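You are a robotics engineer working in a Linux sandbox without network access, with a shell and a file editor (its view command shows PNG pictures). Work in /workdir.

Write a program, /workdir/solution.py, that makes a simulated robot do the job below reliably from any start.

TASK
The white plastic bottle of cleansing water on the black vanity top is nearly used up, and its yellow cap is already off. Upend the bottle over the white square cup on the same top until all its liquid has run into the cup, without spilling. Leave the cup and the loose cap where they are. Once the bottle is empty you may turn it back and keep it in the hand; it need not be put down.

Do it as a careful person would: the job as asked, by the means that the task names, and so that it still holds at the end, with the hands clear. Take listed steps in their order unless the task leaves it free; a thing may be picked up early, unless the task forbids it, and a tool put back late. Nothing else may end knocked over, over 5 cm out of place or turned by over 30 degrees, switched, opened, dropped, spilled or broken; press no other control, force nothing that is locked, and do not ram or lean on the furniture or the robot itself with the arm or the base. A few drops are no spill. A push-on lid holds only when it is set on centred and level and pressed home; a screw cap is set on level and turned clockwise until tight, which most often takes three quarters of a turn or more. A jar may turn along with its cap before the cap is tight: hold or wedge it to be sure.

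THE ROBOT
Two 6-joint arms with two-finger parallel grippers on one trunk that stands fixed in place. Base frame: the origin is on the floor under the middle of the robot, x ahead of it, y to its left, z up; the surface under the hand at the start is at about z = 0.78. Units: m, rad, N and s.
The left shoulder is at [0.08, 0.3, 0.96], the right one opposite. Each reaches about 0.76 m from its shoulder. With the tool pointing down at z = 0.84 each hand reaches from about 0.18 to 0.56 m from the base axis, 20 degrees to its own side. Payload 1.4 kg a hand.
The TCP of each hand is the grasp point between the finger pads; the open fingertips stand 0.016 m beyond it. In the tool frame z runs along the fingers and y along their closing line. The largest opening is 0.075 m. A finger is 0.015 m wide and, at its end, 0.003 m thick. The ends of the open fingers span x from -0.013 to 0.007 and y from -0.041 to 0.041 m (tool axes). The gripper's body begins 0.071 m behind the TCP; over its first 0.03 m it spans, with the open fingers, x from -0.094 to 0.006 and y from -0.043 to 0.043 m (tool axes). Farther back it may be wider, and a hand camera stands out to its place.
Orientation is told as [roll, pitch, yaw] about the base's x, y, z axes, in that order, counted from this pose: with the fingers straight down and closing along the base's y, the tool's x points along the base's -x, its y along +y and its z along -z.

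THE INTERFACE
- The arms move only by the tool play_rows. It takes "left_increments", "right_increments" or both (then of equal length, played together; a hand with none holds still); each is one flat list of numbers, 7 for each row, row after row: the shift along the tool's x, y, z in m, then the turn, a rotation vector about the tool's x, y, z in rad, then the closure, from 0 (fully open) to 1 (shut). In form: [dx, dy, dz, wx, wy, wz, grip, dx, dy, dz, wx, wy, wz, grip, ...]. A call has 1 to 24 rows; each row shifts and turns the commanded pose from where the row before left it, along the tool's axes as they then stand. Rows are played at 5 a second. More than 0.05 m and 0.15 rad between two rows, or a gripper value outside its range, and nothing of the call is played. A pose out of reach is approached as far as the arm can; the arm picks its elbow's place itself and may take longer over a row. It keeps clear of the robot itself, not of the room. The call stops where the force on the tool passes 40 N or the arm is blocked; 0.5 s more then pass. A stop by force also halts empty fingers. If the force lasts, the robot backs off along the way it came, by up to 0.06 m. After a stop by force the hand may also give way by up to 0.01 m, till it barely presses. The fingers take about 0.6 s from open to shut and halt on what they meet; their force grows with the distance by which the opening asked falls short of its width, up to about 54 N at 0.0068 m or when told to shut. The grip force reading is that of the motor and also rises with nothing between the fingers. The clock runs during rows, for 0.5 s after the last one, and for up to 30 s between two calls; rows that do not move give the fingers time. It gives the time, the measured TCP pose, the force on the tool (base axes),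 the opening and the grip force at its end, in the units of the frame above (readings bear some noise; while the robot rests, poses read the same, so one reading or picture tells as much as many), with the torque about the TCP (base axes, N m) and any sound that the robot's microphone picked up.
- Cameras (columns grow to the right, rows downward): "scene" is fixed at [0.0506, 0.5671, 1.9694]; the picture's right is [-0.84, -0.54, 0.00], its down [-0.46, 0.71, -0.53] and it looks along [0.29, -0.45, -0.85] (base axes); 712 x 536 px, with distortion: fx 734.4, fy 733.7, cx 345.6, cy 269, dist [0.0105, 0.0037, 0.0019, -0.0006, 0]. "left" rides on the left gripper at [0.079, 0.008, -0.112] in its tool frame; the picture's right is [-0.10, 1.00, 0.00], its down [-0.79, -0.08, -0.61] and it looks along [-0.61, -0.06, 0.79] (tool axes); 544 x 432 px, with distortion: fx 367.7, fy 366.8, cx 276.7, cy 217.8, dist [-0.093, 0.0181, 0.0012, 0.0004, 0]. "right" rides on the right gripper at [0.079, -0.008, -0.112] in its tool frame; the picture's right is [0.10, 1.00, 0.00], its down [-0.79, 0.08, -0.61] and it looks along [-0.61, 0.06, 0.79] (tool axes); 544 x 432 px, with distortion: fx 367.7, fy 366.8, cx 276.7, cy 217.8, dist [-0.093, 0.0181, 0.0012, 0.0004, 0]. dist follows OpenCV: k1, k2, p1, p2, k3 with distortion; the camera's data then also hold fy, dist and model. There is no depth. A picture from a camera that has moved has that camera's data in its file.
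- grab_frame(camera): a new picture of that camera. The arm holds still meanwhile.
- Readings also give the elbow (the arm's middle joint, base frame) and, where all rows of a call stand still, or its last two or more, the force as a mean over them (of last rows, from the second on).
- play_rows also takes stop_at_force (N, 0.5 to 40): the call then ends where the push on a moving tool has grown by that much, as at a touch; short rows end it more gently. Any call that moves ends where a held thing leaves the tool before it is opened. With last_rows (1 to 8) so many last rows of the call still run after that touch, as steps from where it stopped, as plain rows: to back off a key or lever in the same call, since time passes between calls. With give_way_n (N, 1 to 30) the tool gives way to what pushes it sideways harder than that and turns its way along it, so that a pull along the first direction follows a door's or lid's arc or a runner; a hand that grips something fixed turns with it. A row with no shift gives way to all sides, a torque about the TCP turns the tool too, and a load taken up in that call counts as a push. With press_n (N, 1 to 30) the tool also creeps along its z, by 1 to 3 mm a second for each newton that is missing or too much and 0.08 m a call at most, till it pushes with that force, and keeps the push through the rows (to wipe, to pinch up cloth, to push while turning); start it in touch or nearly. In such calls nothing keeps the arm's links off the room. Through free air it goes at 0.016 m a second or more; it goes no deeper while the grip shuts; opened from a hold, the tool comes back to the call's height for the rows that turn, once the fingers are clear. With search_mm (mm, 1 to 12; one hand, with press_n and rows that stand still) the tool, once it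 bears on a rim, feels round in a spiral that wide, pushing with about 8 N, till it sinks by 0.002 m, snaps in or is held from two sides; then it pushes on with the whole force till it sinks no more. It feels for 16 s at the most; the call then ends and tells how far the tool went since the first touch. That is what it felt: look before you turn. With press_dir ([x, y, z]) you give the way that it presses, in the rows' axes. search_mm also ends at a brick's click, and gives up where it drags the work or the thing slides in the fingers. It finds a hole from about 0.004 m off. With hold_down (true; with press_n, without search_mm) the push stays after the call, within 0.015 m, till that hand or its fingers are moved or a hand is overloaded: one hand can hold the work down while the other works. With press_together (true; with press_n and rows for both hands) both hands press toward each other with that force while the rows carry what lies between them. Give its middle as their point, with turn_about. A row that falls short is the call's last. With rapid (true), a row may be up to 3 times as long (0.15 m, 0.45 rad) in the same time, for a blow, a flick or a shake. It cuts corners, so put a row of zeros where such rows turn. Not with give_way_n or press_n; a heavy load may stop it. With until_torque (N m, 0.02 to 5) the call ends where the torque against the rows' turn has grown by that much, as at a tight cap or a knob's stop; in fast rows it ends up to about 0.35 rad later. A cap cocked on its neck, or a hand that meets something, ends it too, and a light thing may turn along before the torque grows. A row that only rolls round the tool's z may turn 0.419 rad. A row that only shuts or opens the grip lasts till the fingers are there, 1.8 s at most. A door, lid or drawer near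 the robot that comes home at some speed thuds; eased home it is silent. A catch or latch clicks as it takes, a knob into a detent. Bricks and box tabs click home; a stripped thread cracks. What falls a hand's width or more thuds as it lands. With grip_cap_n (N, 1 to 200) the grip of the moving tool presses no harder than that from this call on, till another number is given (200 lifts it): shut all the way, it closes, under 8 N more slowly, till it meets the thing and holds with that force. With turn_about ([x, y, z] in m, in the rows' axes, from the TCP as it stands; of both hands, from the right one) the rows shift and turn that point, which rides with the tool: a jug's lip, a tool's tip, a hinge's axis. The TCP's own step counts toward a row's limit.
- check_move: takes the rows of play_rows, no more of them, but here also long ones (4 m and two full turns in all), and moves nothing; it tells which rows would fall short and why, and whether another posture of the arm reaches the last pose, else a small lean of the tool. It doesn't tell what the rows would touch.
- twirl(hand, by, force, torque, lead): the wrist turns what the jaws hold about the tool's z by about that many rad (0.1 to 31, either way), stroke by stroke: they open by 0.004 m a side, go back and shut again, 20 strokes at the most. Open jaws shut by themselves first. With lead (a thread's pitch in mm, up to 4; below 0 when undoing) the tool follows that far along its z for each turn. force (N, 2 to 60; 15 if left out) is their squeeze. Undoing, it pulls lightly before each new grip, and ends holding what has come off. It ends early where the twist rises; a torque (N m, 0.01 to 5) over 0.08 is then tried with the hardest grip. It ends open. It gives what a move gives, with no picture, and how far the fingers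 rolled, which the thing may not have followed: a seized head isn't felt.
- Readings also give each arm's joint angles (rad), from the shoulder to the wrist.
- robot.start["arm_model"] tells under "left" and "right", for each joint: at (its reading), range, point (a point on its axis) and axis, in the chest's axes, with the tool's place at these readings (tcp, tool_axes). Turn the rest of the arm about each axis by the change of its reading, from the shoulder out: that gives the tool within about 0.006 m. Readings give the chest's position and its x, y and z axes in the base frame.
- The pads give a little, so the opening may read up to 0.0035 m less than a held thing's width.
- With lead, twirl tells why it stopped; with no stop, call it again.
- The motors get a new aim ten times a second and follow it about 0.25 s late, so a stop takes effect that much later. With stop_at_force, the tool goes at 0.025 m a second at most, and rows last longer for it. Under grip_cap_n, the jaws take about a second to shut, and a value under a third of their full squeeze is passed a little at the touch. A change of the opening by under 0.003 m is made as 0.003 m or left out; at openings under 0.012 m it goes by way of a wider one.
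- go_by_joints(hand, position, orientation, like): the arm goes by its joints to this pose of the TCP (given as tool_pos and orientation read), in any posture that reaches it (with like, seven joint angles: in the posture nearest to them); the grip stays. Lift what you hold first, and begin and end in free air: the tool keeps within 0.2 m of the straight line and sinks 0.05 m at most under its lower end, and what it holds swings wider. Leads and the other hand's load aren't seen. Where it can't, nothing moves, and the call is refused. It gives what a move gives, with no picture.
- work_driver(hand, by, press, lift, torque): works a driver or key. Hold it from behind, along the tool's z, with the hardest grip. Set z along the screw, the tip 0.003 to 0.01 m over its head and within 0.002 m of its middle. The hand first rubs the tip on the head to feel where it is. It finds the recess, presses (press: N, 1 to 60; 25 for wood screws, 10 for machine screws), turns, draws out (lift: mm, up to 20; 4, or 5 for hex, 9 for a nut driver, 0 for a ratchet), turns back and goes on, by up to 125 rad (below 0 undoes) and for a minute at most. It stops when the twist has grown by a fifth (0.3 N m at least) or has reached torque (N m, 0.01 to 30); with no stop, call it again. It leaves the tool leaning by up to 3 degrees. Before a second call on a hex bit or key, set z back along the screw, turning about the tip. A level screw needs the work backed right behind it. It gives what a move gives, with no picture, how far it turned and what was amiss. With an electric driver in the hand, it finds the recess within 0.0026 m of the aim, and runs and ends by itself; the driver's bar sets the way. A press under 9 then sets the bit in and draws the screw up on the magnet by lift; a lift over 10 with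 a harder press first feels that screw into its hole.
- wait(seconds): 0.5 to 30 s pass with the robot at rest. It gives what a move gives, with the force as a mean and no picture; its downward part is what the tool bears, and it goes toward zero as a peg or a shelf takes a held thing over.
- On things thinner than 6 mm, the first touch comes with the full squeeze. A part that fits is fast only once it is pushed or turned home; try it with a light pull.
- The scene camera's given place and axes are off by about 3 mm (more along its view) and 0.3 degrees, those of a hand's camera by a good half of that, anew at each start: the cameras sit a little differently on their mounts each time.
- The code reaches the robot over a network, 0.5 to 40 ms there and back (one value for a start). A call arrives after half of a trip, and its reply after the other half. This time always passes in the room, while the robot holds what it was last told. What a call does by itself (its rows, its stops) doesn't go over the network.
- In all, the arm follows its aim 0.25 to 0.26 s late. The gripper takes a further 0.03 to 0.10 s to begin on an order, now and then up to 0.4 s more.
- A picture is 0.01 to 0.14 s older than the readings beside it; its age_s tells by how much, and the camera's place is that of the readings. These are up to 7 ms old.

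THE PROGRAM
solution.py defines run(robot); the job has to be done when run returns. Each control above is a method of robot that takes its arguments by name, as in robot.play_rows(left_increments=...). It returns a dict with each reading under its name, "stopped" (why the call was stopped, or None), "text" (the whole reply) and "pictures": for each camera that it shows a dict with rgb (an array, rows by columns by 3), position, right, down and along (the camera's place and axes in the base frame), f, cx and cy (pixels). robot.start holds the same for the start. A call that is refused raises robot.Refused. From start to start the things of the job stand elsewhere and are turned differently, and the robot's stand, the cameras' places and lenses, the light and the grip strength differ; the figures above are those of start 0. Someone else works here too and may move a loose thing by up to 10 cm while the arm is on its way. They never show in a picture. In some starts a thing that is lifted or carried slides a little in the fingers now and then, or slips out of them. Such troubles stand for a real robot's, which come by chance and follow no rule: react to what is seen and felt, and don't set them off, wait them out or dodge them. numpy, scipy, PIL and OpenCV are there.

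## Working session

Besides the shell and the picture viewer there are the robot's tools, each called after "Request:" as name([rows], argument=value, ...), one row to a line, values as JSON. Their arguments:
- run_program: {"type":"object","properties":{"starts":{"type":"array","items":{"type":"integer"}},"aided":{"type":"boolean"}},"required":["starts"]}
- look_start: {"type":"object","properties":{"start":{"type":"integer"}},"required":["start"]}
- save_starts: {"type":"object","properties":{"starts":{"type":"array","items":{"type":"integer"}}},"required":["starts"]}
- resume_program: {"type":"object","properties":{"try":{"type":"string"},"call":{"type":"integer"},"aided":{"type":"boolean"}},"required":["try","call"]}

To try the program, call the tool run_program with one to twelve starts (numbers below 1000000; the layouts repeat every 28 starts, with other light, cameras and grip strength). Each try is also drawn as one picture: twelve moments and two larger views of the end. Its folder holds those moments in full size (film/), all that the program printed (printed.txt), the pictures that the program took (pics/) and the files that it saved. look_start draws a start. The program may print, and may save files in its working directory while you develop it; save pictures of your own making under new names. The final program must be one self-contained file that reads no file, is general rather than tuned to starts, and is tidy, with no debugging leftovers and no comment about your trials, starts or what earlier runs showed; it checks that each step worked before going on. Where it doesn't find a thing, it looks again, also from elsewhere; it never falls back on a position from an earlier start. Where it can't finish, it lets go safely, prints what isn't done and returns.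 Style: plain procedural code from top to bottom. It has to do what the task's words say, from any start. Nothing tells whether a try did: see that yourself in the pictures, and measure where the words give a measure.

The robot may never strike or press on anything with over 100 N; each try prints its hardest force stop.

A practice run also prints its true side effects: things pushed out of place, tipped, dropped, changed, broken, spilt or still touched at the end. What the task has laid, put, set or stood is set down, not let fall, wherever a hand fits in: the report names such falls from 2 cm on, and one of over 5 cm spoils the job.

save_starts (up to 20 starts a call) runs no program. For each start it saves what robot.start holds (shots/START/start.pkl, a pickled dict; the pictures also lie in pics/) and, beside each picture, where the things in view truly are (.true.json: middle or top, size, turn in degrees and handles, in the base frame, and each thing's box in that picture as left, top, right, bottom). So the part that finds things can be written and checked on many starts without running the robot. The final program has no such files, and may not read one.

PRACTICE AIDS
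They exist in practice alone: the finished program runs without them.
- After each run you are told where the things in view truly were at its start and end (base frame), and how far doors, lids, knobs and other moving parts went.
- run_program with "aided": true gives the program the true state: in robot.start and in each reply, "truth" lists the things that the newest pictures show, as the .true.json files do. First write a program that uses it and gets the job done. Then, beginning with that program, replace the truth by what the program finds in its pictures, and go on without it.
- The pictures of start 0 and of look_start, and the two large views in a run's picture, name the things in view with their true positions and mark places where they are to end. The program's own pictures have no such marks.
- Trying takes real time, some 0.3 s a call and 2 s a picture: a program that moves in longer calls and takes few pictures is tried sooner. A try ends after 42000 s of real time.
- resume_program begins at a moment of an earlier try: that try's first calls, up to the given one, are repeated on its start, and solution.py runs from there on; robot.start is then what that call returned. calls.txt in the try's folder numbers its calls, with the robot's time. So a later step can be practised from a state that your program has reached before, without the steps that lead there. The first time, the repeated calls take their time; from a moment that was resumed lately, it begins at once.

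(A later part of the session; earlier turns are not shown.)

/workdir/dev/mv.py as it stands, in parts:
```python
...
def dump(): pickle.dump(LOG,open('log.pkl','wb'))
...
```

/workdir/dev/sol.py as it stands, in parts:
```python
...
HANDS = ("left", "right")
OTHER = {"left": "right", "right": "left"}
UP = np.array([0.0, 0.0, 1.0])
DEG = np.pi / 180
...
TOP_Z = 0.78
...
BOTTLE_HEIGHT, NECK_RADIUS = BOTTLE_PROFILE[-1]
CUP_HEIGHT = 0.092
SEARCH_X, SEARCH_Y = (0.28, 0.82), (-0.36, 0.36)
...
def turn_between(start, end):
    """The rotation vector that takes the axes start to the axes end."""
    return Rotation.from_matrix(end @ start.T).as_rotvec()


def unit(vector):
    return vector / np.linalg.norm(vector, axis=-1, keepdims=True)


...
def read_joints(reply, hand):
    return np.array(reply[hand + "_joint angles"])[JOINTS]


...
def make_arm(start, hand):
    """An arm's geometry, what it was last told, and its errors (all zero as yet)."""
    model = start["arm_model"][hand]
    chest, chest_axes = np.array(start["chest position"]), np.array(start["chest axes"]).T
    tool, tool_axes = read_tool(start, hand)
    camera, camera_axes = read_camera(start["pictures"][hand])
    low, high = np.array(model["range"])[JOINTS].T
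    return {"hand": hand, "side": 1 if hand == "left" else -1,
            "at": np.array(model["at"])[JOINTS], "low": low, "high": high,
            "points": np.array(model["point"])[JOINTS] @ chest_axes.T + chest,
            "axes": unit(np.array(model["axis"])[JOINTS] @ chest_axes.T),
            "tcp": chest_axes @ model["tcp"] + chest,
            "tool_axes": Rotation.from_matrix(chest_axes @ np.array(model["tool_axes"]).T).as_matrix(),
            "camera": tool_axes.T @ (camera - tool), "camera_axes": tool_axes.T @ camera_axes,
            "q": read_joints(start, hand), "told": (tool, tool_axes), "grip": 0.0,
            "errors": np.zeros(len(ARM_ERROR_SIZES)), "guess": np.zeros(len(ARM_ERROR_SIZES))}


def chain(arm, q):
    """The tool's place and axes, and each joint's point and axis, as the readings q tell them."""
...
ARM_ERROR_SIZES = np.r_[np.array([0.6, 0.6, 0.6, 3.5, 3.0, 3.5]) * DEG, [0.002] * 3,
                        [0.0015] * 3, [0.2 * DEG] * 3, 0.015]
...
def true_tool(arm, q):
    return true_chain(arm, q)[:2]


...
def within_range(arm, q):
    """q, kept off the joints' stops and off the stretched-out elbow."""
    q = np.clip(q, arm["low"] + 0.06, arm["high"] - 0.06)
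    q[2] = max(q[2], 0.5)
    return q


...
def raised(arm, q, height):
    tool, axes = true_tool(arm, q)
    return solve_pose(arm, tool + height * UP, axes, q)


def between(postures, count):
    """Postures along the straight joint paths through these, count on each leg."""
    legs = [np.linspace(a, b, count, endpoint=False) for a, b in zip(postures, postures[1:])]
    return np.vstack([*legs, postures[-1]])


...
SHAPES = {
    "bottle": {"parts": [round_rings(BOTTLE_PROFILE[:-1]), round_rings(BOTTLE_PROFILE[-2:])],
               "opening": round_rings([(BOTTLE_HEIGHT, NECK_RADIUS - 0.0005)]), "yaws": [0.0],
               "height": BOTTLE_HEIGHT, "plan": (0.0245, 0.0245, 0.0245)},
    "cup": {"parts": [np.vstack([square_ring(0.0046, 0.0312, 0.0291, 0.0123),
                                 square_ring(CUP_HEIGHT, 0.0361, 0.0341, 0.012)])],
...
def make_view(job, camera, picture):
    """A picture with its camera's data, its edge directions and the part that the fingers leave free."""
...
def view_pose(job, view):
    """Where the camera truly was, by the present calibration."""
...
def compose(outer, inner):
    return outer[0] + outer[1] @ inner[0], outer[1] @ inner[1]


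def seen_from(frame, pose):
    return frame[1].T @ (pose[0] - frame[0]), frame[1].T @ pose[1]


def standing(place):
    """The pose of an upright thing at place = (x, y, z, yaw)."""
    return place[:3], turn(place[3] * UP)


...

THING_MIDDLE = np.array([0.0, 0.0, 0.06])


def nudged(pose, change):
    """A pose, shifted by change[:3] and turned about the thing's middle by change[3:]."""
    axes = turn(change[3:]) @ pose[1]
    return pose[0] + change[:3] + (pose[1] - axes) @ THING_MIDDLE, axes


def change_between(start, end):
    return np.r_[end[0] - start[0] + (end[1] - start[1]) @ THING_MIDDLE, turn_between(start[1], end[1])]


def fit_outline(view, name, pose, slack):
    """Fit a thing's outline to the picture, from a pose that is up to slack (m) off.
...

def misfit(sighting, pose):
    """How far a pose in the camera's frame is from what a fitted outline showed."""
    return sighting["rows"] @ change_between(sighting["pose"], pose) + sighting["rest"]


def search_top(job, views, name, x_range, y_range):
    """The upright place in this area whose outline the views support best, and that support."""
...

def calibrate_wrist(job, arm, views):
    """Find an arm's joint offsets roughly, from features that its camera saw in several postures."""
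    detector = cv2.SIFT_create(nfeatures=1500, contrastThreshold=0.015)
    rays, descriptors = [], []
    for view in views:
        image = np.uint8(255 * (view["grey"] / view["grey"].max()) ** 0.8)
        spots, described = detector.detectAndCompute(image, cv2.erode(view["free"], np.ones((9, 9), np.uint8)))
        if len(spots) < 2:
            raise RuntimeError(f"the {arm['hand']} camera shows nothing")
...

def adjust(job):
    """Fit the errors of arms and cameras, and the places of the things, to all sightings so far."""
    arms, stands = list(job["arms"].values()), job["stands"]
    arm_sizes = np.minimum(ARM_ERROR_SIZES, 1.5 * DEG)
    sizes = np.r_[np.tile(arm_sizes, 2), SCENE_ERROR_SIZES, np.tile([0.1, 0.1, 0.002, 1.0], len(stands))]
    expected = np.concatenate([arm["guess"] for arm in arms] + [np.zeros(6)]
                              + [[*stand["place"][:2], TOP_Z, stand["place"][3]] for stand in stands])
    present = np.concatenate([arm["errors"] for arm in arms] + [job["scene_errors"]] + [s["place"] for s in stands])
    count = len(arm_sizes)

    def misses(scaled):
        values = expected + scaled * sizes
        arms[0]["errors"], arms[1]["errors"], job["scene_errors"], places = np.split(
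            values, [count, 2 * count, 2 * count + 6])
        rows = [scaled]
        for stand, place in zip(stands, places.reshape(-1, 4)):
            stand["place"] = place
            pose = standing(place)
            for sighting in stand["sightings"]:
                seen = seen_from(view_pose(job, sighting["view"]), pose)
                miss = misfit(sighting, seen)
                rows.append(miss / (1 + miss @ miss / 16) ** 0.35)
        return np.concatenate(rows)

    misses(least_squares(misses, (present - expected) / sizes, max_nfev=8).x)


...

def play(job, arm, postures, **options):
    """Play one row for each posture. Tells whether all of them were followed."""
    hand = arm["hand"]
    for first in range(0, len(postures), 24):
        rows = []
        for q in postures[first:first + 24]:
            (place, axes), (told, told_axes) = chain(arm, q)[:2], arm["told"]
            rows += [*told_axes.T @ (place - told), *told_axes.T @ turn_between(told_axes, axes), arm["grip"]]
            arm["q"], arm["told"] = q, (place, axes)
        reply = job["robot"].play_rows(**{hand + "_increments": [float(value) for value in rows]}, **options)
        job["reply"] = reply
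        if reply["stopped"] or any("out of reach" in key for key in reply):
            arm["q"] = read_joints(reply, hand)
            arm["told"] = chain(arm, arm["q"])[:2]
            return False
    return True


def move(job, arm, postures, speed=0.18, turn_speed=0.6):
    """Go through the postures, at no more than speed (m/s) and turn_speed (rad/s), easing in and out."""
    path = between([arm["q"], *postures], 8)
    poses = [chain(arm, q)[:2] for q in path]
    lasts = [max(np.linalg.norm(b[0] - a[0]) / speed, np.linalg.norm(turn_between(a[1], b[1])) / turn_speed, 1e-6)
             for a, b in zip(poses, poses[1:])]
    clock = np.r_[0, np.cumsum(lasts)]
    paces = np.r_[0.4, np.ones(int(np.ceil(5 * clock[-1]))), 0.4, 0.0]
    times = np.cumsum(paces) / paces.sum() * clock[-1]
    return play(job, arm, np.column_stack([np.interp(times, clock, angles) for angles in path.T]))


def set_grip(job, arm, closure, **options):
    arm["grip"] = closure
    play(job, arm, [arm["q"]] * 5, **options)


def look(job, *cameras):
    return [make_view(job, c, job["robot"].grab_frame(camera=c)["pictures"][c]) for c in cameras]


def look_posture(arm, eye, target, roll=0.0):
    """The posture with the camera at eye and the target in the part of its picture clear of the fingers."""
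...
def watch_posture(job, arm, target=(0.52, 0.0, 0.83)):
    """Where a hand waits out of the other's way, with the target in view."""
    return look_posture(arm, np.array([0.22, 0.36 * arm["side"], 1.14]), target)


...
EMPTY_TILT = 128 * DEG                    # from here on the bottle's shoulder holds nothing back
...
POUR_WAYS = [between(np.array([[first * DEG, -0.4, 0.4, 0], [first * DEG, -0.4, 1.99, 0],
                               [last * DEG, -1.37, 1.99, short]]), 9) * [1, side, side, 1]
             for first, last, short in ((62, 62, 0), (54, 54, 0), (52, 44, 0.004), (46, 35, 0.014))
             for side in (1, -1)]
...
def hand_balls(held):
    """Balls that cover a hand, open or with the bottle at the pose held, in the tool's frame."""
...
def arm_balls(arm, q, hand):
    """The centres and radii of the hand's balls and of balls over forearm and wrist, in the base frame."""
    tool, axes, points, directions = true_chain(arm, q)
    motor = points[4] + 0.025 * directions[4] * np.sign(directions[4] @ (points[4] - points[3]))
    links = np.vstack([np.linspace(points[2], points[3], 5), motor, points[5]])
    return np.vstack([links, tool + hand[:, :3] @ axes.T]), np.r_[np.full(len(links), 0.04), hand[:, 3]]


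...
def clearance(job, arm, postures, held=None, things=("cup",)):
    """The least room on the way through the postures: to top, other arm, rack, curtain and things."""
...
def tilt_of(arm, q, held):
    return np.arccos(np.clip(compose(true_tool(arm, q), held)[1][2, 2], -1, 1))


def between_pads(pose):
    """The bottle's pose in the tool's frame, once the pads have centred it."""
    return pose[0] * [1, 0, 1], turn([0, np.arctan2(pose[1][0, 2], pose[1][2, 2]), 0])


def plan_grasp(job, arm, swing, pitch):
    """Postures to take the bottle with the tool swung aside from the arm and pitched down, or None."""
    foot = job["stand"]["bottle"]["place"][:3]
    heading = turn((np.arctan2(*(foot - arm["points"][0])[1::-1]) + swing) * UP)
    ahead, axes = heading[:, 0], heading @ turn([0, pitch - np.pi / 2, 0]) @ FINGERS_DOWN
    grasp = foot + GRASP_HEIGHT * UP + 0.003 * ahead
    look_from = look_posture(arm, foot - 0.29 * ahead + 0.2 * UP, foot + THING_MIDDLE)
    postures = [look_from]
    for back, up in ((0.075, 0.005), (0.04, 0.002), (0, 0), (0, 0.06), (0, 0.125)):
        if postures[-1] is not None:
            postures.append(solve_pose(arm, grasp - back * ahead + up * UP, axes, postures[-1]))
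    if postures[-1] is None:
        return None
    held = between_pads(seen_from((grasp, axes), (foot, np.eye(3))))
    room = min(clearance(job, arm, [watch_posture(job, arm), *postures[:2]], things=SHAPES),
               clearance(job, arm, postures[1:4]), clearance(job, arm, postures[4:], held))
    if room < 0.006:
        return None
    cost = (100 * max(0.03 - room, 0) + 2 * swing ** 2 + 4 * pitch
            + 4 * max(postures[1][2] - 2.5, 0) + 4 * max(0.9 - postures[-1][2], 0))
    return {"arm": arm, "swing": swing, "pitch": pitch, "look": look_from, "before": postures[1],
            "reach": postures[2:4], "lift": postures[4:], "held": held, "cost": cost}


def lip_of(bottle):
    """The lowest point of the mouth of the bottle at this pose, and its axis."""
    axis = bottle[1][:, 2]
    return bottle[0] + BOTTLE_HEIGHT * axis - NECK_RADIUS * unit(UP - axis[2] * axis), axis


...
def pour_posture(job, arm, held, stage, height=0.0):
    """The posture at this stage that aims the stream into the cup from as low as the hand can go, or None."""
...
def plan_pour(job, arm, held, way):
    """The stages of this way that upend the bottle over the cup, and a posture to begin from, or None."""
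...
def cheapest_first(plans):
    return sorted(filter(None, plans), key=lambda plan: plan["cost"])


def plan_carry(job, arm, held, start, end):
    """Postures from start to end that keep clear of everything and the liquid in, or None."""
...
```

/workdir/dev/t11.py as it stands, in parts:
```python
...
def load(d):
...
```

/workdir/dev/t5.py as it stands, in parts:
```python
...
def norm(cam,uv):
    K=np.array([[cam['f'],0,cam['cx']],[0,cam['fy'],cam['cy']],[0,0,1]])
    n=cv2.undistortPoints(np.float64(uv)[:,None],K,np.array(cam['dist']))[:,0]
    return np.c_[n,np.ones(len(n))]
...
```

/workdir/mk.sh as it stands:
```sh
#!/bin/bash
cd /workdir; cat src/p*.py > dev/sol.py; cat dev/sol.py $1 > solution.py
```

```bash
cd /workdir; python3 - <<'E'
s=open('src/p1_head.py').read()
s=s.replace('''"told": (tool, tool_axes), "grip": 0.0,''','''"trim": np.zeros(6), "told": (tool, tool_axes), "grip": 0.0, "held": None,''')
open('src/p1_head.py','w').write(s)

s=open('src/p3_calib.py').read()
a=s.index('def calibrate_wrist');b=s.index('def adjust')
s=s[:a]+'''def match_features(views):
    """For each two views, the rays (in each camera's frame) to the features that both show."""
    detector = cv2.SIFT_create(nfeatures=1500, contrastThreshold=0.015)
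    found = []
    for view in views:
        image = np.uint8(255 * (view["grey"] / view["grey"].max()) ** 0.8)
        spots, descriptors = detector.detectAndCompute(image, cv2.erode(view["free"], np.ones((9, 9), np.uint8)))
        if len(spots) > 1:
            lens = np.vstack([np.column_stack([np.diag(view["focal"]), view["centre"]]), UP])
            flat = cv2.undistortPoints(np.array([[s.pt] for s in spots]), lens, view["dist"])[:, 0]
            found.append((view, np.column_stack([flat, np.ones(len(flat))]), descriptors))
    pairs = []
    for (view_a, rays_a, described_a), (view_b, rays_b, described_b) in itertools.combinations(found, 2):
        matches = [best for best, second in cv2.BFMatcher().knnMatch(described_a, described_b, k=2)
                   if best.distance < 0.72 * second.distance]
        pairs.append((view_a, view_b, rays_a[[m.queryIdx for m in matches]], rays_b[[m.trainIdx for m in matches]]))
    return pairs


def rays_in_room(job, pair):
    """The first camera's place, the way from it to the second, and both cameras' rays in the base frame."""
    (place_a, axes_a), (place_b, axes_b) = view_pose(job, pair[0]), view_pose(job, pair[1])
    return place_a, place_b - place_a, pair[2] @ axes_a.T, pair[3] @ axes_b.T


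def calibrate_wrist(job, arm, pairs):
    """Find an arm's joint offsets roughly: the rays to one feature from several postures have to meet."""
    def misses(scaled, tolerance):
        arm["errors"] = np.r_[scaled, np.zeros(len(ARM_ERROR_SIZES) - 6)] * ARM_ERROR_SIZES
        rows = [1.5 * scaled]
        for pair in pairs:
            _, base, first, second = rays_in_room(job, pair)
            across = np.cross(base, first), np.cross(base, second)
            off_line = (across[0] * second).sum(axis=1) / np.linalg.norm(np.hstack(across), axis=1) / tolerance
            rows.append(off_line / np.hypot(1, off_line))
        return np.concatenate(rows)

    scaled = np.zeros(6)
    for tolerance in (0.033, 0.014, 0.0055):
        scaled = least_squares(misses, scaled, args=(tolerance,), max_nfev=30).x
    arm["errors"] = arm["guess"] = np.r_[0, 0, 0, scaled[3:], np.zeros(len(ARM_ERROR_SIZES) - 6)] * ARM_ERROR_SIZES


def tempered(miss):
    """A misfit that counts for less where it is too large to be noise."""
    return miss / (1 + miss @ miss / 16) ** 0.35


'''+s[b:]
s=s.replace('''            pose = standing(place)
            for sighting in stand["sightings"]:
                seen = seen_from(view_pose(job, sighting["view"]), pose)
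                miss = misfit(sighting, seen)
                rows.append(miss / (1 + miss @ miss / 16) ** 0.35)
''','''            rows += [tempered(misfit(job, sighting, standing(place))) for sighting in stand["sightings"]]
''')
open('src/p3_calib.py','w').write(s)

s=open('src/p2_vision.py').read()
s=s.replace('''def misfit(sighting, pose):
    """How far a pose in the camera's frame is from what a fitted outline showed."""
    return sighting["rows"] @ change_between(sighting["pose"], pose) + sighting["rest"]
''','''def sight(job, views, name, pose, slack):
    """The outlines that clearly show a thing near this pose in the base frame."""
    fits = [fit_outline(view, name, seen_from(view_pose(job, view), pose), slack) for view in views]
    return [fit for fit in fits if fit and fit["score"] > CLEAR_SCORE]


def misfit(job, sighting, pose):
    """How far a pose in the base frame is from what a fitted outline showed."""
    seen = seen_from(view_pose(job, sighting["view"]), pose)
    return sighting["rows"] @ change_between(sighting["pose"], seen) + sighting["rest"]
''').replace("THING_MIDDLE = np.array([0.0, 0.0, 0.06])\n","THING_MIDDLE = np.array([0.0, 0.0, 0.06])\nCLEAR_SCORE = 0.48\n")
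open('src/p2_vision.py','w').write(s)

s=open('src/p4_motion.py').read()
a=s.index('def play');b=s.index('def look(')
s=s[:a]+'''def play(job, arm, postures, **options):
    """Play one row for each posture. Raises RuntimeError where they aren't followed or the bottle is lost."""
    hand = arm["hand"]
    for first in range(0, len(postures), 24):
        rows = []
        for q in postures[first:first + 24]:
            (place, axes), (told, told_axes) = chain(arm, q + arm["trim"])[:2], arm["told"]
            rows += [*told_axes.T @ (place - told), *told_axes.T @ turn_between(told_axes, axes), arm["grip"]]
            arm["q"], arm["told"] = q, (place, axes)
        reply = job["robot"].play_rows(**{hand + "_increments": [float(value) for value in rows]}, **options)
        job["reply"] = reply
        trouble = reply["stopped"] or next((key for key in reply if "out of reach" in key), None)
        if trouble:
            arm["q"], arm["trim"] = read_joints(reply, hand), np.zeros(6)
            arm["told"] = chain(arm, arm["q"])[:2]
        check_hold(job, arm)
        if trouble:
            raise RuntimeError(f"the {hand} arm stopped short ({trouble})")


def check_hold(job, arm):
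    if arm["held"] is not None and job["reply"][arm["hand"] + "_gripper_width"] < 0.036:
        arm["held"] = None
        raise RuntimeError("the bottle slipped out of the fingers")


def move(job, arm, postures, speed=0.16, turn_speed=0.55):
    """Go through the postures, at no more than speed (m/s) and turn_speed (rad/s), easing in and out."""
    path = between([arm["q"], *postures], 8)
    poses = [chain(arm, q)[:2] for q in path]
    lasts = [max(np.linalg.norm(b[0] - a[0]) / speed, np.linalg.norm(turn_between(a[1], b[1])) / turn_speed, 1e-6)
             for a, b in zip(poses, poses[1:])]
    clock = np.r_[0, np.cumsum(lasts)]
    paces = np.r_[0.4, np.ones(int(np.ceil(5 * clock[-1]))), 0.4, 0.0]
    times = np.cumsum(paces) / paces.sum() * clock[-1]
    play(job, arm, np.column_stack([np.interp(times, clock, angles) for angles in path.T]))


def trim(job, arm):
    """The soft joints come to rest beside their aim, so aim off from now on. Gives the tool's miss."""
    reached = read_joints(job["reply"], arm["hand"])
    trimmed = within_range(arm, arm["q"] + np.clip(arm["trim"] + 0.7 * (arm["q"] - reached), -0.03, 0.03))
    arm["trim"] = trimmed - arm["q"]
    return np.linalg.norm(chain(arm, reached)[0] - chain(arm, arm["q"])[0])


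def settle(job, arm):
    for _ in range(3):
        if trim(job, arm) < 0.0025:
            break
        play(job, arm, [arm["q"]] * 2)


def set_grip(job, arm, closure, **options):
    arm["grip"] = closure
    play(job, arm, [arm["q"]] * 7, **options)


'''+s[b:]
open('src/p4_motion.py','w').write(s)
E
cat > src/p5_find.py <<'E'


# ---------------------------------------------------------------- finding the things

# Views over the top for the left hand (the right one mirrors them): eye, target, roll.
SURVEY = [((0.36, 0.34, 1.10), (0.54, 0.04, 0.82), 0.0), ((0.32, 0.22, 1.15), (0.53, -0.02, 0.82), 0.5),
          ((0.27, 0.14, 1.16), (0.58, 0.02, 0.82), 0.0), ((0.22, 0.22, 1.10), (0.58, 0.00, 0.83), -0.4)]
SECOND_SURVEY = [((0.24, 0.30, 1.08), (0.42, 0.12, 0.82), 0.0), ((0.20, 0.16, 1.10), (0.42, -0.08, 0.82), 0.0),
                 ((0.34, 0.14, 1.12), (0.68, 0.10, 0.82), 0.0), ((0.36, 0.30, 1.08), (0.64, -0.10, 0.82), 0.0)]


def survey(job, arm, spots):
    """Look over the top from several postures, and end where the hand waits."""
    mirror = np.array([1, arm["side"], 1])
    postures = [look_posture(arm, mirror * eye, mirror * target, arm["side"] * roll) for eye, target, roll in spots]
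    arm["grip"] = 0.9
    views = []
    for q in [*postures, watch_posture(job, arm)]:
        if q is not None:
            move(job, arm, [q])
            views += look(job, arm["hand"])
    return views


def evidence(sightings):
    return sum((sighting["score"] - 0.3) * sighting["shown"] for sighting in sightings)


def locate(job, name, views):
    """Find a thing in the views, where it stood or elsewhere, and keep the sightings. Tells whether it shows.

    job["stand"][name] stays the same entry as long as the thing stays in its place.
    """
    known, area, there = job["stand"].get(name), (SEARCH_X, SEARCH_Y), []
    if known:
        area = [(middle - 0.14, middle + 0.14) for middle in known["place"][:2]]
        near = sight(job, views, name, standing(known["place"]), 0.008)
        there = [s for s in near if np.linalg.norm(misfit(job, s, standing(known["place"]))) < 6]
        if len(there) == len(near) > 1:
            known["sightings"] += there
            return True
    place = search_top(job, views, name, *area)[0]
    places = [place, place + [0, 0, 0, np.pi / 2]] if name == "cup" else [place]
    place, sightings = max(((p, sight(job, views, name, standing(p), 0.012)) for p in places),
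                           key=lambda option: evidence(option[1]))
    if evidence(there) > max(0.8 * evidence(sightings), 0.15):
        known["sightings"] += there
        return True
    if evidence(sightings) < (0.3 if known else 0.8):
        return False
    job["stand"][name] = {"place": place, "sightings": sightings}
    job["stands"].append(job["stand"][name])
    return True


def find_rack(job):
    """The front left corner of the rack behind the things, from the features that the surveys matched."""
    points = [np.zeros((0, 3))]
    for pair in job["pairs"]:
        origin, base, first, second = rays_in_room(job, pair)
        across = np.cross(unit(first), unit(second)) + 1e-9
        spread = np.linalg.norm(across, axis=1)
        depth = (np.cross(base, unit(second)) * across).sum(axis=1) / spread ** 2
        meet = (spread > 0.12) & (np.abs(across @ base) / spread < 0.005 * depth)
        points.append((origin + unit(first) * depth[:, None])[meet])
    x, y, z = np.vstack(points).T
    last = np.max([stand["place"][:2] for stand in job["stand"].values()], axis=0)
    behind = (z > TOP_Z + 0.025) & (x > last[0] + 0.04) & (x < 1.05) & (y > -0.15) & (y < 0.35)
    if behind.sum() < 12:
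        return last + [0.08, 0.08]
    front = np.percentile(x[behind], 20) - 0.004
    return np.array([front, max(np.percentile(y[behind & (x < front + 0.06)], 95), last[1] + 0.03)])


def find_things(job):
    """Look for bottle and cup with both hands and the scene camera, again from elsewhere if need be."""
    job["stand"], views = {}, []
    for spots in (SURVEY, SECOND_SURVEY):
        for arm in job["arms"].values():
            own = survey(job, arm, spots)
            pairs = match_features(own)
            if not arm["guess"].any():
                calibrate_wrist(job, arm, pairs)
            job["pairs"] += pairs
            views += own
        views += look(job, "scene")
        missing = [name for name in SHAPES if name not in job["stand"] and not locate(job, name, views)]
        if not missing:
            adjust(job)
            job["rack"] = find_rack(job)
            return
    raise RuntimeError(f"no upright {' and no '.join(missing)} is in sight")


def has_moved(job, names, views):
    """Look whether these things still stand in their places, and refine the calibration by them."""
    before = [job["stand"][name] for name in names]
    missing = [name for name in names if not locate(job, name, views)]
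    if missing:
        raise RuntimeError(f"the {missing[0]} is no longer in sight")
    adjust(job)
    return any(np.linalg.norm(job["stand"][name]["place"][:2] - old["place"][:2]) > 0.008
               for name, old in zip(names, before))


def find_in_hand(job, arm, views):
    """Refit the bottle's pose in the hand: it may have slid or turned between the pads."""
    tool, before = true_tool(arm, read_joints(job["reply"], arm["hand"])), arm["held"]
    sightings = sight(job, views, "bottle", compose(tool, before), 0.012)

    def held(scaled):
        return nudged(before, np.array([0.004 * scaled[0], 0, 0.004 * scaled[1], 0, 0.06 * scaled[2], 0]))

    def misses(scaled):
        return np.concatenate([scaled] + [tempered(misfit(job, s, compose(tool, held(scaled)))) for s in sightings])

    arm["held"] = held(least_squares(misses, np.zeros(3)).x)
E
cat > src/p7_steps.py <<'E'


# ---------------------------------------------------------------- the steps

GRIP_FORCE = 20.0
DRAIN_SECONDS = 8.0


def choose_grasp(job):
    """The best way to take the bottle, of those after which the same arm can pour."""
    for pitch in np.array([20, 28]) * DEG:
        options = []
        for arm in job["arms"].values():
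            grasps = cheapest_first(plan_grasp(job, arm, swing * DEG, pitch) for swing in range(-60, 61, 10))
            pours = cheapest_first(plan_pour(job, arm, grasps[0]["held"], way) for way in POUR_WAYS) if grasps else []
            if pours:
                options.append({**grasps[0], "cost": grasps[0]["cost"] + pours[0]["cost"]})
        if options:
            return cheapest_first(options)[0]
    raise RuntimeError("neither hand can take the bottle and upend it over the cup")


def watch(job, arm, target):
    """Turn the other hand's camera to the target."""
    watcher = job["arms"][OTHER[arm["hand"]]]
    q = watch_posture(job, watcher, target + THING_MIDDLE)
    if q is not None:
        move(job, watcher, [q])


def reach_for_bottle(job):
    """Bring an open hand round the bottle, looking on the way. Gives the plan, or None if a thing was moved."""
    plan = choose_grasp(job)
    arm = plan["arm"]
    watch(job, arm, np.mean([stand["place"][:3] for stand in job["stand"].values()], axis=0))
    arm["grip"] = 0.0
    for leg, speed in (("look", 0.16), ("before", 0.1), ("reach", 0.05)):
        move(job, arm, plan[leg], speed)
        if leg != "look":
            settle(job, arm)
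        if has_moved(job, ["bottle"] if leg == "reach" else list(SHAPES), look(job, *HANDS, "scene")):
            return None
        plan = plan_grasp(job, arm, plan["swing"], plan["pitch"])
        if plan is None:
            return None
    return plan


def take_bottle(job):
    """Grip the bottle and lift it. Gives the arm that holds it."""
    for _ in range(5):
        plan = reach_for_bottle(job)
        if plan:
            break
        withdraw(job)
    else:
        raise RuntimeError("the things don't stay in place")
    arm = plan["arm"]
    move(job, arm, plan["reach"][-1:], 0.05)
    settle(job, arm)
    set_grip(job, arm, 1.0, grip_cap_n=GRIP_FORCE)
    if not 0.038 < job["reply"][arm["hand"] + "_gripper_width"] < 0.052:
        raise RuntimeError("the fingers did not close on the bottle")
    tool = true_tool(arm, read_joints(job["reply"], arm["hand"]))
    arm["held"] = between_pads(seen_from(tool, standing(job["stand"]["bottle"]["place"])))
    arm["lift"] = plan["lift"]
    move(job, arm, plan["lift"], 0.08)
    watch(job, arm, job["stand"]["cup"]["place"][:3])
    return arm


def carry_to_cup(job, arm):
    """Bring the bottle over the cup, tilted but not yet pouring. Gives the stages that upend it from there."""
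    for _ in range(5):
        for plan in cheapest_first(plan_pour(job, arm, arm["held"], way) for way in POUR_WAYS):
            way = plan_carry(job, arm, arm["held"], arm["q"], plan["ready"])
            if way:
                break
        else:
            raise RuntimeError("the hand can't upend the bottle where the cup stands")
        move(job, arm, way, 0.12, 0.4)
        settle(job, arm)
        views = look(job, *HANDS, "scene")
        find_in_hand(job, arm, views)
        if not has_moved(job, ["cup"], views):
            return plan["stages"]
    raise RuntimeError("the cup doesn't stay in place")


def cup_was_moved(job, views):
    """A quick look while the hand hides much of the cup: does the cup show somewhere else?"""
    known = job["stand"]["cup"]
    count = len(known["sightings"])
    locate(job, "cup", views)
    del known["sightings"][count:]
    return np.linalg.norm(job["stand"]["cup"]["place"][:2] - known["place"][:2]) > 0.012


def pour(job, arm, stages):
    """Upend the bottle stage by stage, let it drain and turn it back. Tells whether it was emptied."""
    passed, emptied = [arm["q"]], False
    try:
        for stage in stages:
            q = pour_posture(job, arm, arm["held"], stage)
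            if q is None or clearance(job, arm, [q], arm["held"]) < 0.004:
                break
            move(job, arm, [q], 0.04, 0.09)
            passed.append(q)
            trim(job, arm)
            views = look(job, *HANDS)
            find_in_hand(job, arm, views)
            if cup_was_moved(job, views):
                adjust(job)
                return False
        job["reply"] = job["robot"].wait(seconds=DRAIN_SECONDS)
        check_hold(job, arm)
        emptied = tilt_of(arm, read_joints(job["reply"], arm["hand"]), arm["held"]) > EMPTY_TILT
        job["emptied"] = emptied
    finally:
        if arm["held"] is not None:
            move(job, arm, passed[::-1], 0.1, 0.4)
    return emptied


def withdraw(job):
    """Open the hands, raise them over the things and bring them back to where they wait."""
    for arm in job["arms"].values():
        if np.abs(arm["q"] - watch_posture(job, arm))[:3].max() > 0.3:
            set_grip(job, arm, 0.0)
            centres, radii = arm_balls(arm, arm["q"], hand_balls(None))
            q = raised(arm, arm["q"], max(TOP_Z + BOTTLE_HEIGHT + 0.025 - (centres[:, 2] - radii).min(), 0))
            move(job, arm, [arm["q"] - [0, 0.25, 0, 0, 0, 0] if q is None else q], 0.1)
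            arm["trim"] = np.zeros(6)
            move(job, arm, [watch_posture(job, arm)])


def run(robot):
    job = {"robot": robot, "reply": robot.start, "arms": {hand: make_arm(robot.start, hand) for hand in HANDS},
           "scene_errors": np.zeros(6), "stands": [], "pairs": [], "emptied": False}
    find_things(job)
    arm = take_bottle(job)
    for _ in range(3):
        if pour(job, arm, carry_to_cup(job, arm)):
            break
    move(job, arm, plan_carry(job, arm, arm["held"], arm["q"], arm["lift"][-1]), 0.12, 0.4)
E
python3 - <<'E'
s=open('/workdir/src/p6_plan.py').read()
s=s.replace('"look": look_from, "before": postures[1],','"look": postures[:1], "before": postures[1:2],')
open('/workdir/src/p6_plan.py','w').write(s)
E
cat > dev/dbg.py <<'E'


# ======== development wrapper (not part of the final program)
import pickle as _pk, time as _tm, sys as _sys, traceback as _tb
np.set_printoptions(precision=1, suppress=True, linewidth=200)
_LOG=[];_S={};_OUT=[]
def _say(*a): _OUT.append(' '.join(str(x) for x in a))
def _truth(r):
    T=r.get('truth')
    if T is None:return
    T=T.get('things',T) if isinstance(T,dict) else T
    for t in T:
        if t['name']=='micellar water bottle':_S['bottle']=t
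        if t['name']=='square cup':_S['cup']=t
class _P:
    def __init__(s,robot):s.robot=robot;s.start=s.r=robot.start;s.Refused=robot.Refused;_truth(s.start);s.n=0
    def _do(s,f,k):
        r=getattr(s.robot,f)(**k);s.r=r;s.n+=1;_truth(r)
        if r['stopped'] or any('out of reach' in x for x in r):_say('!!STOP',s.n,r['stopped'],[(x,r[x]) for x in r if 'out of reach' in x])
        if any('sound' in x or 'heard' in x for x in r):_say('!!SOUND',s.n,[(x,r[x]) for x in r if 'sound' in x or 'heard' in x])
        return r
    def play_rows(s,**k):return s._do('play_rows',k)
    def wait(s,**k):return s._do('wait',k)
    def grab_frame(s,camera):
        r=s.robot.grab_frame(camera=camera);s.n+=1;_truth(r);p=dict(r['pictures'][camera]);job=_S.get('job')
        _LOG.append(dict(camera=camera,reply={k:v for k,v in s.r.items() if k not in('pictures','truth','text')},picture=p,truth={k:_S.get(k) for k in('bottle','cup')},n=s.n,
            state=None if job is None else dict(errors={h:a['errors'] for h,a in job['arms'].items()},held={h:a['held'] for h,a in job['arms'].items()},scene=job['scene_errors'],places={k:v['place'] for k,v in job.get('stand',{}).items()})))
        return r
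def _wrap(name,after):
    f=globals()[name]
    def g(job,*a,**k):
        _S['job']=job;t=_tm.process_time()
        try:r=f(job,*a,**k)
        except Exception as e:_say('!!',name,repr(e));raise
        after(job,r,_tm.process_time()-t,*a);return r
    globals()[name]=g
def _err(job,n):
    return (job['stand'][n]['place'][:2]-_S[n]['centre'][:2])*1e3 if n in _S and n in job['stand'] else job['stand'][n]['place'][:2]*1e3
def _at(job):return f"[{job['robot'].n} t{job['reply']['time']:.0f}]"
def _a_locate(job,r,t,name,views):
    st=job['stand'].get(name)
    if not r:_say(_at(job),' locate',name,'NOT FOUND');return
    ss=[s for s in _S.get('last',[]) ]
    i=[k for k,x in enumerate(job['stands']) if x is st][0]
    _say(_at(job),' locate',name,'#%d'%i,' '.join(f"{s['view']['camera'][0]}{s['score']:.2f}/{np.linalg.norm(misfit(job,s,standing(st['place']))):.1f}" for s in st['sightings'] if any(s['view'] is v for v in views)),f'{t:.1f}s')
_wrap('locate',_a_locate)
_wrap('adjust',lambda job,r,t:_say('  adjust',{n:_err(job,n) for n in job['stand']},f'{t:.1f}s'))
_wrap('find_rack',lambda job,r,t:_say('rack',r*1e3,{h:a['errors'][:6]/DEG for h,a in job['arms'].items()}))
_wrap('choose_grasp',lambda job,r,t:_say(_at(job),'GRASP',r['arm']['hand'],round(r['swing']/DEG),round(r['pitch']/DEG),round(r['cost'],1)))
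_wrap('carry_to_cup',lambda job,r,t,arm:_say(_at(job),'POUR',r[0]/DEG,r[-1]/DEG,len(r)))
def _miss(job,arm):return (chain(arm,read_joints(job['reply'],arm['hand']))[0]-chain(arm,arm['q'])[0])*1e3
_wrap('settle',lambda job,r,t,arm:_say('  settled',_miss(job,arm)))
def _a_hand(job,r,t,arm,views):
    q=read_joints(job['reply'],arm['hand']);B=compose(true_tool(arm,q),arm['held']);lip,ax=lip_of(B);c=job['stand']['cup']['place']
    ss=sight(job,views,'bottle',B,.004);h=arm['held'];mouth=h[0]+h[1][:,2]*BOTTLE_HEIGHT
    x=f"{_at(job)} tilt {tilt_of(arm,q,h)/DEG:.0f} lip {(lip-c[:3]-CUP_HEIGHT*UP)*1e3} miss {_miss(job,arm)} mouth {mouth[[0,2]]*1e3} a {np.arctan2(-h[1][2,2],-h[1][0,2])/DEG:.1f} w {job['reply'][arm['hand']+'_gripper_width']*1e3:.1f} "+' '.join(f"{s['view']['camera'][0]}{s['score']:.2f}" for s in ss)
    if 'bottle' in _S and 'cup' in _S:x+=f" TRUE tilt {_S['bottle'].get('tilt')} relerr {((B[0]+ax*.0665-c[:3])-(np.array(_S['bottle']['centre'])-np.r_[_S['cup']['centre'][:2],.78]))*1e3}"
    _say(x)
_wrap('find_in_hand',_a_hand)
_run=run
def run(robot):
    p=_P(robot);import builtins;out=[]
    globals()['print']=lambda *a:(_say('PRINT',*a),out.append(' '.join(map(str,a))))
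    try:
        _run(p)
        if 'extra' in globals():extra(_S['job'])
    except Exception:_say(_tb.format_exc());out.append('CRASH '+_tb.format_exc()[-200:])
    open('out.txt','w').write('\n'.join(_OUT)+'\n')
    for l in _LOG:l['picture']['rgb']=cv2.imencode('.png',np.ascontiguousarray(l['picture']['rgb']))[1]
    _pk.dump((robot.start,_LOG),open('log.pkl','wb'));builtins.print('|'.join(out)[:400])
E
./mk.sh dev/dbg.py; cat > dev/t17.py <<'E'
# replay the survey of a log through find_things
import sys,pickle,glob;sys.path.insert(0,'dev')
import sol;from sol import *
np.set_printoptions(precision=3,suppress=True,linewidth=170)
for d in sys.argv[1:]:
    st,log=pickle.load(open(d+'/log.pkl','rb'))
    job={"reply":st,"arms":{h:make_arm(st,h) for h in HANDS},"scene_errors":np.zeros(6),"stands":[],"pairs":[]}
    def mk(c):
        out=[]
        for cam,r,p in log:
            if cam==c:job['reply']=r;out.append(make_view(job,cam,p))
        return out
    sol.survey=lambda job,arm,spots:mk(arm['hand']);sol.look=lambda job,c:mk(c)
    find_things(job);T=st['truth'];T=T.get('things',T) if isinstance(T,dict) else T
    g=[t for t in T if t['name']=='glass plate'][0]['centre']
    for a in job['arms'].values():
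        a['q']=watch_posture(job,a);assert a['q'] is not None
    p=choose_grasp(job)
    print(d,job['rack']-np.array([g[0]+.083,g[1]+.419]),[(s['place'][:2],round(evidence(s['sightings']),1)) for s in job['stands']],p['arm']['hand'],p['swing']/DEG)
for sp in SURVEY+SECOND_SURVEY:print(look_posture(job['arms']['left'],np.array(sp[0]),np.array(sp[1]),sp[2]))
E
python3 dev/t17.py runs/009_start0 runs/010_start{1,4,6} > /tmp/a.txt 2>&1 & python3 dev/t17.py runs/010_start{12,16,20,22} | head -4; wait; cat /tmp/a.txt
```

```text
runs/010_start12 [0.067 0.226] [(array([ 0.507, -0.038]), np.float64(4.9)), (array([ 0.608, -0.052]), np.float64(3.1))] right -10.0
runs/010_start16 [0.074 0.226] [(array([0.619, 0.08 ]), np.float64(3.3)), (array([0.533, 0.029]), np.float64(4.2))] left -50.0
runs/010_start20 [0.07  0.215] [(array([ 0.388, -0.067]), np.float64(4.1)), (array([0.596, 0.119]), np.float64(4.2))] left -20.0
runs/010_start22 [0.068 0.213] [(array([ 0.422, -0.106]), np.float64(3.3)), (array([0.408, 0.134]), np.float64(2.3))] left 0.0
runs/009_start0 [0.071 0.19 ] [(array([ 0.533, -0.07 ]), np.float64(3.5)), (array([0.475, 0.081]), np.float64(3.6))] right -10.0
runs/010_start1 [0.065 0.21 ] [(array([ 0.455, -0.163]), np.float64(3.7)), (array([0.462, 0.054]), np.float64(4.7))] left 0.0
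runs/010_start4 [0.069 0.2  ] [(array([ 0.676, -0.031]), np.float64(3.5)), (array([0.512, 0.03 ]), np.float64(4.5))] right 10.0
runs/010_start6 [0.061 0.227] [(array([ 0.654, -0.097]), np.float64(4.3)), (array([ 0.436, -0.032]), np.float64(4.7))] right 0.0
[ 0.085  0.269  1.298  1.314  1.193 -0.713]
[ 0.584  0.159  1.333  1.244  1.664 -0.544]
[0.556 0.349 0.99  1.469 1.669 0.341]
[ 0.255 -0.178  1.814  0.972  1.279  0.297]
[ 0.244 -0.105  1.833  1.13   1.402 -0.34 ]
[ 0.761 -0.046  1.684  1.081  1.566  0.109]
[0.422 0.498 0.922 1.323 1.733 0.442]
[ 0.141  0.18   1.461  1.04   1.11  -0.52 ]
```

```bash
cd /workdir; ./mk.sh dev/dbg.py; python3 -m py_compile solution.py && wc -l solution.py
```

```text
1072 solution.py
```

Request:
run_program(starts=[0], aided=true)

```text
start 0: the program ran to its end; ended at 153 s after 103 calls; force stops 0; side effects: none; picture: runs/012_start0/film.png
truly, at the start (base frame, m): micellar water bottle middle [0.531, -0.07, 0.846], turned -112.0 degrees; square cup middle [0.473, 0.081, 0.826], turned -72.0 degrees; wide vanity drawer middle [0.522, -0.307, 0.682], slid to 0.024 (shut 0.0, open 0.281); blush palette lid middle [0.454, -0.225, 0.662], turned to -0.0 degrees (shut 0.0, open 130.0); contour palette lid middle [0.463, -0.375, 0.662], turned to -0.0 degrees (shut 0.0, open 130.0); glass plate middle [0.607, -0.459, 0.782], turned -88.0 degrees; top vanity drawer middle [0.542, 0.032, 0.653], slid to 0.0 (shut 0.0, open 0.281); lid middle [0.69, -0.04, 0.789], turned -90.0 degrees; foundation cap middle [0.792, 0.158, 0.911], turned -90.0 degrees; foundation bottle middle [0.792, 0.158, 0.862], turned -90.0 degrees; mirror colour key middle [0.797, -0.42, 0.789], slid to -0.0 (shut 0.0, open 0.002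); wedge perfume bottle middle [0.817, -0.232, 0.822], turned -90.0 degrees; cuticle oil cap middle [0.816, -0.191, 0.864], turned -90.0 degrees; cuticle oil bottle middle [0.816, -0.191, 0.834], turned -90.0 degrees; concealer tube cap middle [0.796, 0.106, 0.913], turned -90.0 degrees; serum cap middle [0.79, -0.089, 0.906], turned -90.0 degrees
truly, at the end (base frame, m): micellar water bottle middle [0.528, -0.068, 0.967], turned -112.0 degrees; square cup middle [0.473, 0.081, 0.826], turned -72.0 degrees; lid middle [0.69, -0.04, 0.789], turned -90.0 degrees; serum cap middle [0.79, -0.089, 0.906], turned -90.0 degrees; night cream cap middle [0.794, -0.039, 0.891], turned -90.0 degrees; serum bottle middle [0.79, -0.089, 0.857], turned -90.0 degrees; blush stick cap middle [0.796, 0.027, 0.897], turned -90.0 degrees; night cream jar middle [0.794, -0.039, 0.852], turned -90.0 degrees; eye pencil middle [0.798, 0.056, 1.026], turned -90.0 degrees; trinket box middle [0.825, -0.067, 0.996], turned -90.0 degrees; brow pencil middle [0.816, 0.005, 1.021], turned -90.0 degrees; trinket box lid middle [0.825, -0.067, 1.029], turned to -0.0 degrees (shut 0.0, open 95.0); brow pencil cap middle [0.816, -0.025, 1.063], turned -90.0 degrees; blush stick middle [0.796, 0.027, 0.856], turned -90.0 degrees; pencil tub middle [0.825, 0.029, 1.007], turned -90.0 degrees; lip gloss middle [0.834, -0.002, 1.024], turned -90.0 degrees
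truly, parts that move: wide vanity drawer slides from 0 (shut) to 281 (open) mm: 24 at the start, 24 to 24 on the way, 24 at the end; blush palette lid turns from 0 (shut) to 130 (open) degrees: -0 at the start, -0 to -0 on the way, -0 at the end; contour palette lid turns from 0 (shut) to 130 (open) degrees: -0 at the start, -0 to -0 on the way, -0 at the end; top vanity drawer slides from 0 (shut) to 281 (open) mm: 0 at the start, 0 to 0 on the way, 0 at the end; mirror colour key slides from 0 (shut) to 2 (open) mm: -0 at the start, -0 to -0 on the way, -0 at the end; mirror power key slides from 0 (shut) to 2 (open) mm: -0 at the start, -0 to -0 on the way, -0 at the end; trinket box lid turns from 0 (shut) to 95 (open) degrees: -0 at the start, -0 to -0 on the way, -0 at the end; lash case lid turns from 0 (shut) to 100 (open) degrees: -0 at the start, -0 to -0 on the way, -0 at the end
```

```bash
cd /workdir; cat runs/012_start0/out.txt | sed 's/array//g; s/  */ /g' | cut -c1-190
```

```text
[21 t25] locate bottle #0 l0.48/2.1 l0.68/2.2 r0.93/2.3 r0.93/2.9 r0.88/1.2 r0.94/2.3 r0.94/1.9 s0.69/2.7 1.8s
[21 t25] locate cup #1 l0.76/5.6 l0.85/4.2 l0.83/3.8 l0.77/4.4 l0.67/4.1 r0.66/3.8 r0.74/3.7 r0.81/4.0 r0.74/4.2 r0.72/2.5 8.2s
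 adjust {'bottle': ([ 1.5, -0.4]), 'cup': ([ 1.7, -0.1])} 0.7s
rack [759.2 175.5] {'left': ([-0.3, 0.3, -0.1, -5.7, -1.6, -0.5]), 'right': ([0.1, 0.2, 0.1, 2.3, 2.4, 3.2])}
[21 t25] GRASP right -10 20 7.4
[26 t42] locate bottle #0 r0.90/2.4 s0.68/0.7 0.0s
[26 t42] locate cup #1 l0.67/1.4 r0.73/1.3 0.0s
 adjust {'bottle': ([2. , 0.3]), 'cup': ([1.9, 0.4])} 0.7s
 settled [0.8 1.1 1. ]
[31 t46] locate bottle #0 r0.86/2.6 s0.67/0.5 0.0s
[31 t46] locate cup #1 l0.67/1.1 r0.67/2.1 0.0s
 adjust {'bottle': ([2. , 0.2]), 'cup': ([2.3, 0.5])} 0.8s
 settled [-0.3 -0.2 -0.4]
[36 t51] locate bottle #0 r0.75/3.3 0.3s
 adjust {'bottle': ([ 1.7, -0.6]), 'cup': ([2.1, 0.3])} 1.0s
 settled [-0.1 1.2 -1.1]
 settled [-0.4 -1.7 -0.9]
[45 t68] tilt 62 lip [ -0.3 -26.3 91.9] miss [-0.4 -1.7 -0.9] mouth [-38.1 -15.1] a 21.4 w 45.4 r0.67 TRUE tilt 63 relerr [ 2. -7.4 -2.1]
[45 t68] locate cup #1 l0.56/1.7 r0.67/2.7 0.0s
 adjust {'bottle': ([ 63.5, -75.1]), 'cup': ([2.1, 1.1])} 1.0s
[45 t68] POUR [ 62. 22.9 -33. 0. ] [ 62. 78.5 -114. 0. ] 18
[48 t71] tilt 61 lip [ -0.4 -23.2 56.3] miss [ 1.3 -0.5 2.7] mouth [-31.7 -14.6] a 23.1 w 45.4 r0.63 TRUE tilt 62 relerr [ 0.9 -14.7 -5.4]
[48 t71] locate cup #1 l0.54/1.6 0.6s
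[51 t75] tilt 67 lip [ 2.9 -18.7 46.9] miss [-0.5 -1.5 -1.2] mouth [-30.9 -13.2] a 22.2 w 45.4 r0.64 TRUE tilt 69 relerr [ 3.8 -15.5 -4.2]
[51 t75] locate cup #1 l0.52/1.6 0.6s
[54 t79] tilt 73 lip [ 3.3 -11.9 46.6] miss [-0.3 0.1 0.7] mouth [-34.5 -14.6] a 22.1 w 45.4 r0.72 TRUE tilt 74 relerr [ 4.7 -11.9 -1.7]
[54 t79] locate cup #1 l0.50/1.6 0.5s
[57 t83] tilt 79 lip [ 4.8 -9.6 44.1] miss [-0.5 2.3 1.3] mouth [-37.7 -15.6] a 22.0 w 45.4 r0.78 TRUE tilt 80 relerr [ 6.8 -10.1 1.7]
[57 t83] locate cup #1 l0.49/1.6 0.5s
[60 t87] tilt 84 lip [ 5.8 -8.5 35.4] miss [-0.9 2.5 1.8] mouth [-39.3 -16.1] a 21.9 w 45.4 r0.80 TRUE tilt 85 relerr [ 7.8 -8.2 2.4]
[60 t87] locate cup #1 l0.49/1.8 0.5s
[63 t91] tilt 89 lip [ 6.3 -9.4 28.8] miss [-0.5 -1.4 -1.7] mouth [-42.6 -17.3] a 21.8 w 45.4 r0.82 TRUE tilt 90 relerr [ 6.3 -6. 1.9]
[63 t91] locate cup #1 l0.49/1.9 0.4s
[66 t95] tilt 93 lip [ 11.8 -12.3 26.7] miss [-1.2 -0.6 -0.7] mouth [-38.5 -15.3] a 21.7 w 45.4 r0.75 TRUE tilt 94 relerr [10.3 -8.5 2.3]
[66 t95] locate cup #1 l0.51/4.5 0.4s
[69 t99] tilt 97 lip [11.3 -6.9 25.2] miss [ 2. -0.9 1. ] mouth [-39.6 -15.7] a 21.6 w 45.4 r0.77 TRUE tilt 98 relerr [ 8.5 -3.1 3.9]
[69 t99] locate cup NOT FOUND
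[72 t104] tilt 100 lip [12.1 -4.7 21.8] miss [ 1.9 -0.3 -0.1] mouth [-39.5 -15.8] a 21.7 w 45.4 r0.77 TRUE tilt 101 relerr [ 9.6 -2.6 4.5]
[72 t104] locate cup NOT FOUND
[75 t107] tilt 105 lip [ 6.2 -2.5 23. ] miss [-1.2 1.3 1.9] mouth [-40.9 -17. ] a 22.1 w 45.4 r0.77 TRUE tilt 106 relerr [ 7. -0.8 4.9]
[75 t107] locate cup NOT FOUND
[78 t110] tilt 110 lip [12.5 -5.8 26.8] miss [ 1.6 -0.6 1.5] mouth [-39.3 -16.6] a 22.4 w 45.4 r0.73 TRUE tilt 112 relerr [ 9.3 -3. 6.7]
[78 t110] locate cup NOT FOUND
[81 t113] tilt 115 lip [ 9.7 -5.9 26.5] miss [-0.5 -0.7 -2.4] mouth [-38.6 -16.4] a 22.5 w 45.4 r0.63 TRUE tilt 117 relerr [ 8.8 -3.1 6.9]
[81 t113] locate cup NOT FOUND
[84 t116] tilt 122 lip [11.5 -5.1 35.4] miss [0.4 0.4 1.1] mouth [-38.4 -15.3] a 21.9 w 45.4 r0.58 TRUE tilt 123 relerr [ 9.4 -3.5 8.6]
[84 t116] locate cup NOT FOUND
[87 t119] tilt 128 lip [10.6 -5.5 40.9] miss [ 0.4 -0.1 0.5] mouth [-39.1 -14.8] a 21.3 w 45.4 r0.60 TRUE tilt 129 relerr [ 8.1 -3.4 8.7]
[87 t119] locate cup NOT FOUND
[90 t122] tilt 132 lip [ 7.8 -5.2 48.5] miss [-1. 0.3 -1.3] mouth [-36.9 -16.5] a 22.9 w 45.4 r0.64 TRUE tilt 134 relerr [ 8.3 -3.1 10.8]
[90 t122] locate cup NOT FOUND
[93 t125] tilt 137 lip [10.6 -7.3 54. ] miss [ 0.8 -1.2 -1.9] mouth [-35.8 -16.5] a 23.3 w 45.4 r0.73 TRUE tilt 140 relerr [ 7.7 -4.9 12.5]
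[93 t125] locate cup NOT FOUND
[96 t128] tilt 142 lip [ 8. -4.6 60.2] miss [ 0.2 0.6 -0.1] mouth [-36.8 -17.4] a 23.6 w 45.4 r0.75 TRUE tilt 145 relerr [ 6.5 -3.5 12.3]
[96 t128] locate cup NOT FOUND
[99 t132] tilt 149 lip [ 8.2 -5.7 65.7] miss [ 0.1 -0.2 2.3] mouth [-39. -17.1] a 22.8 w 45.4 r0.73 TRUE tilt 151 relerr [ 4.6 -3.4 12.6]
[99 t132] locate cup NOT FOUND
```

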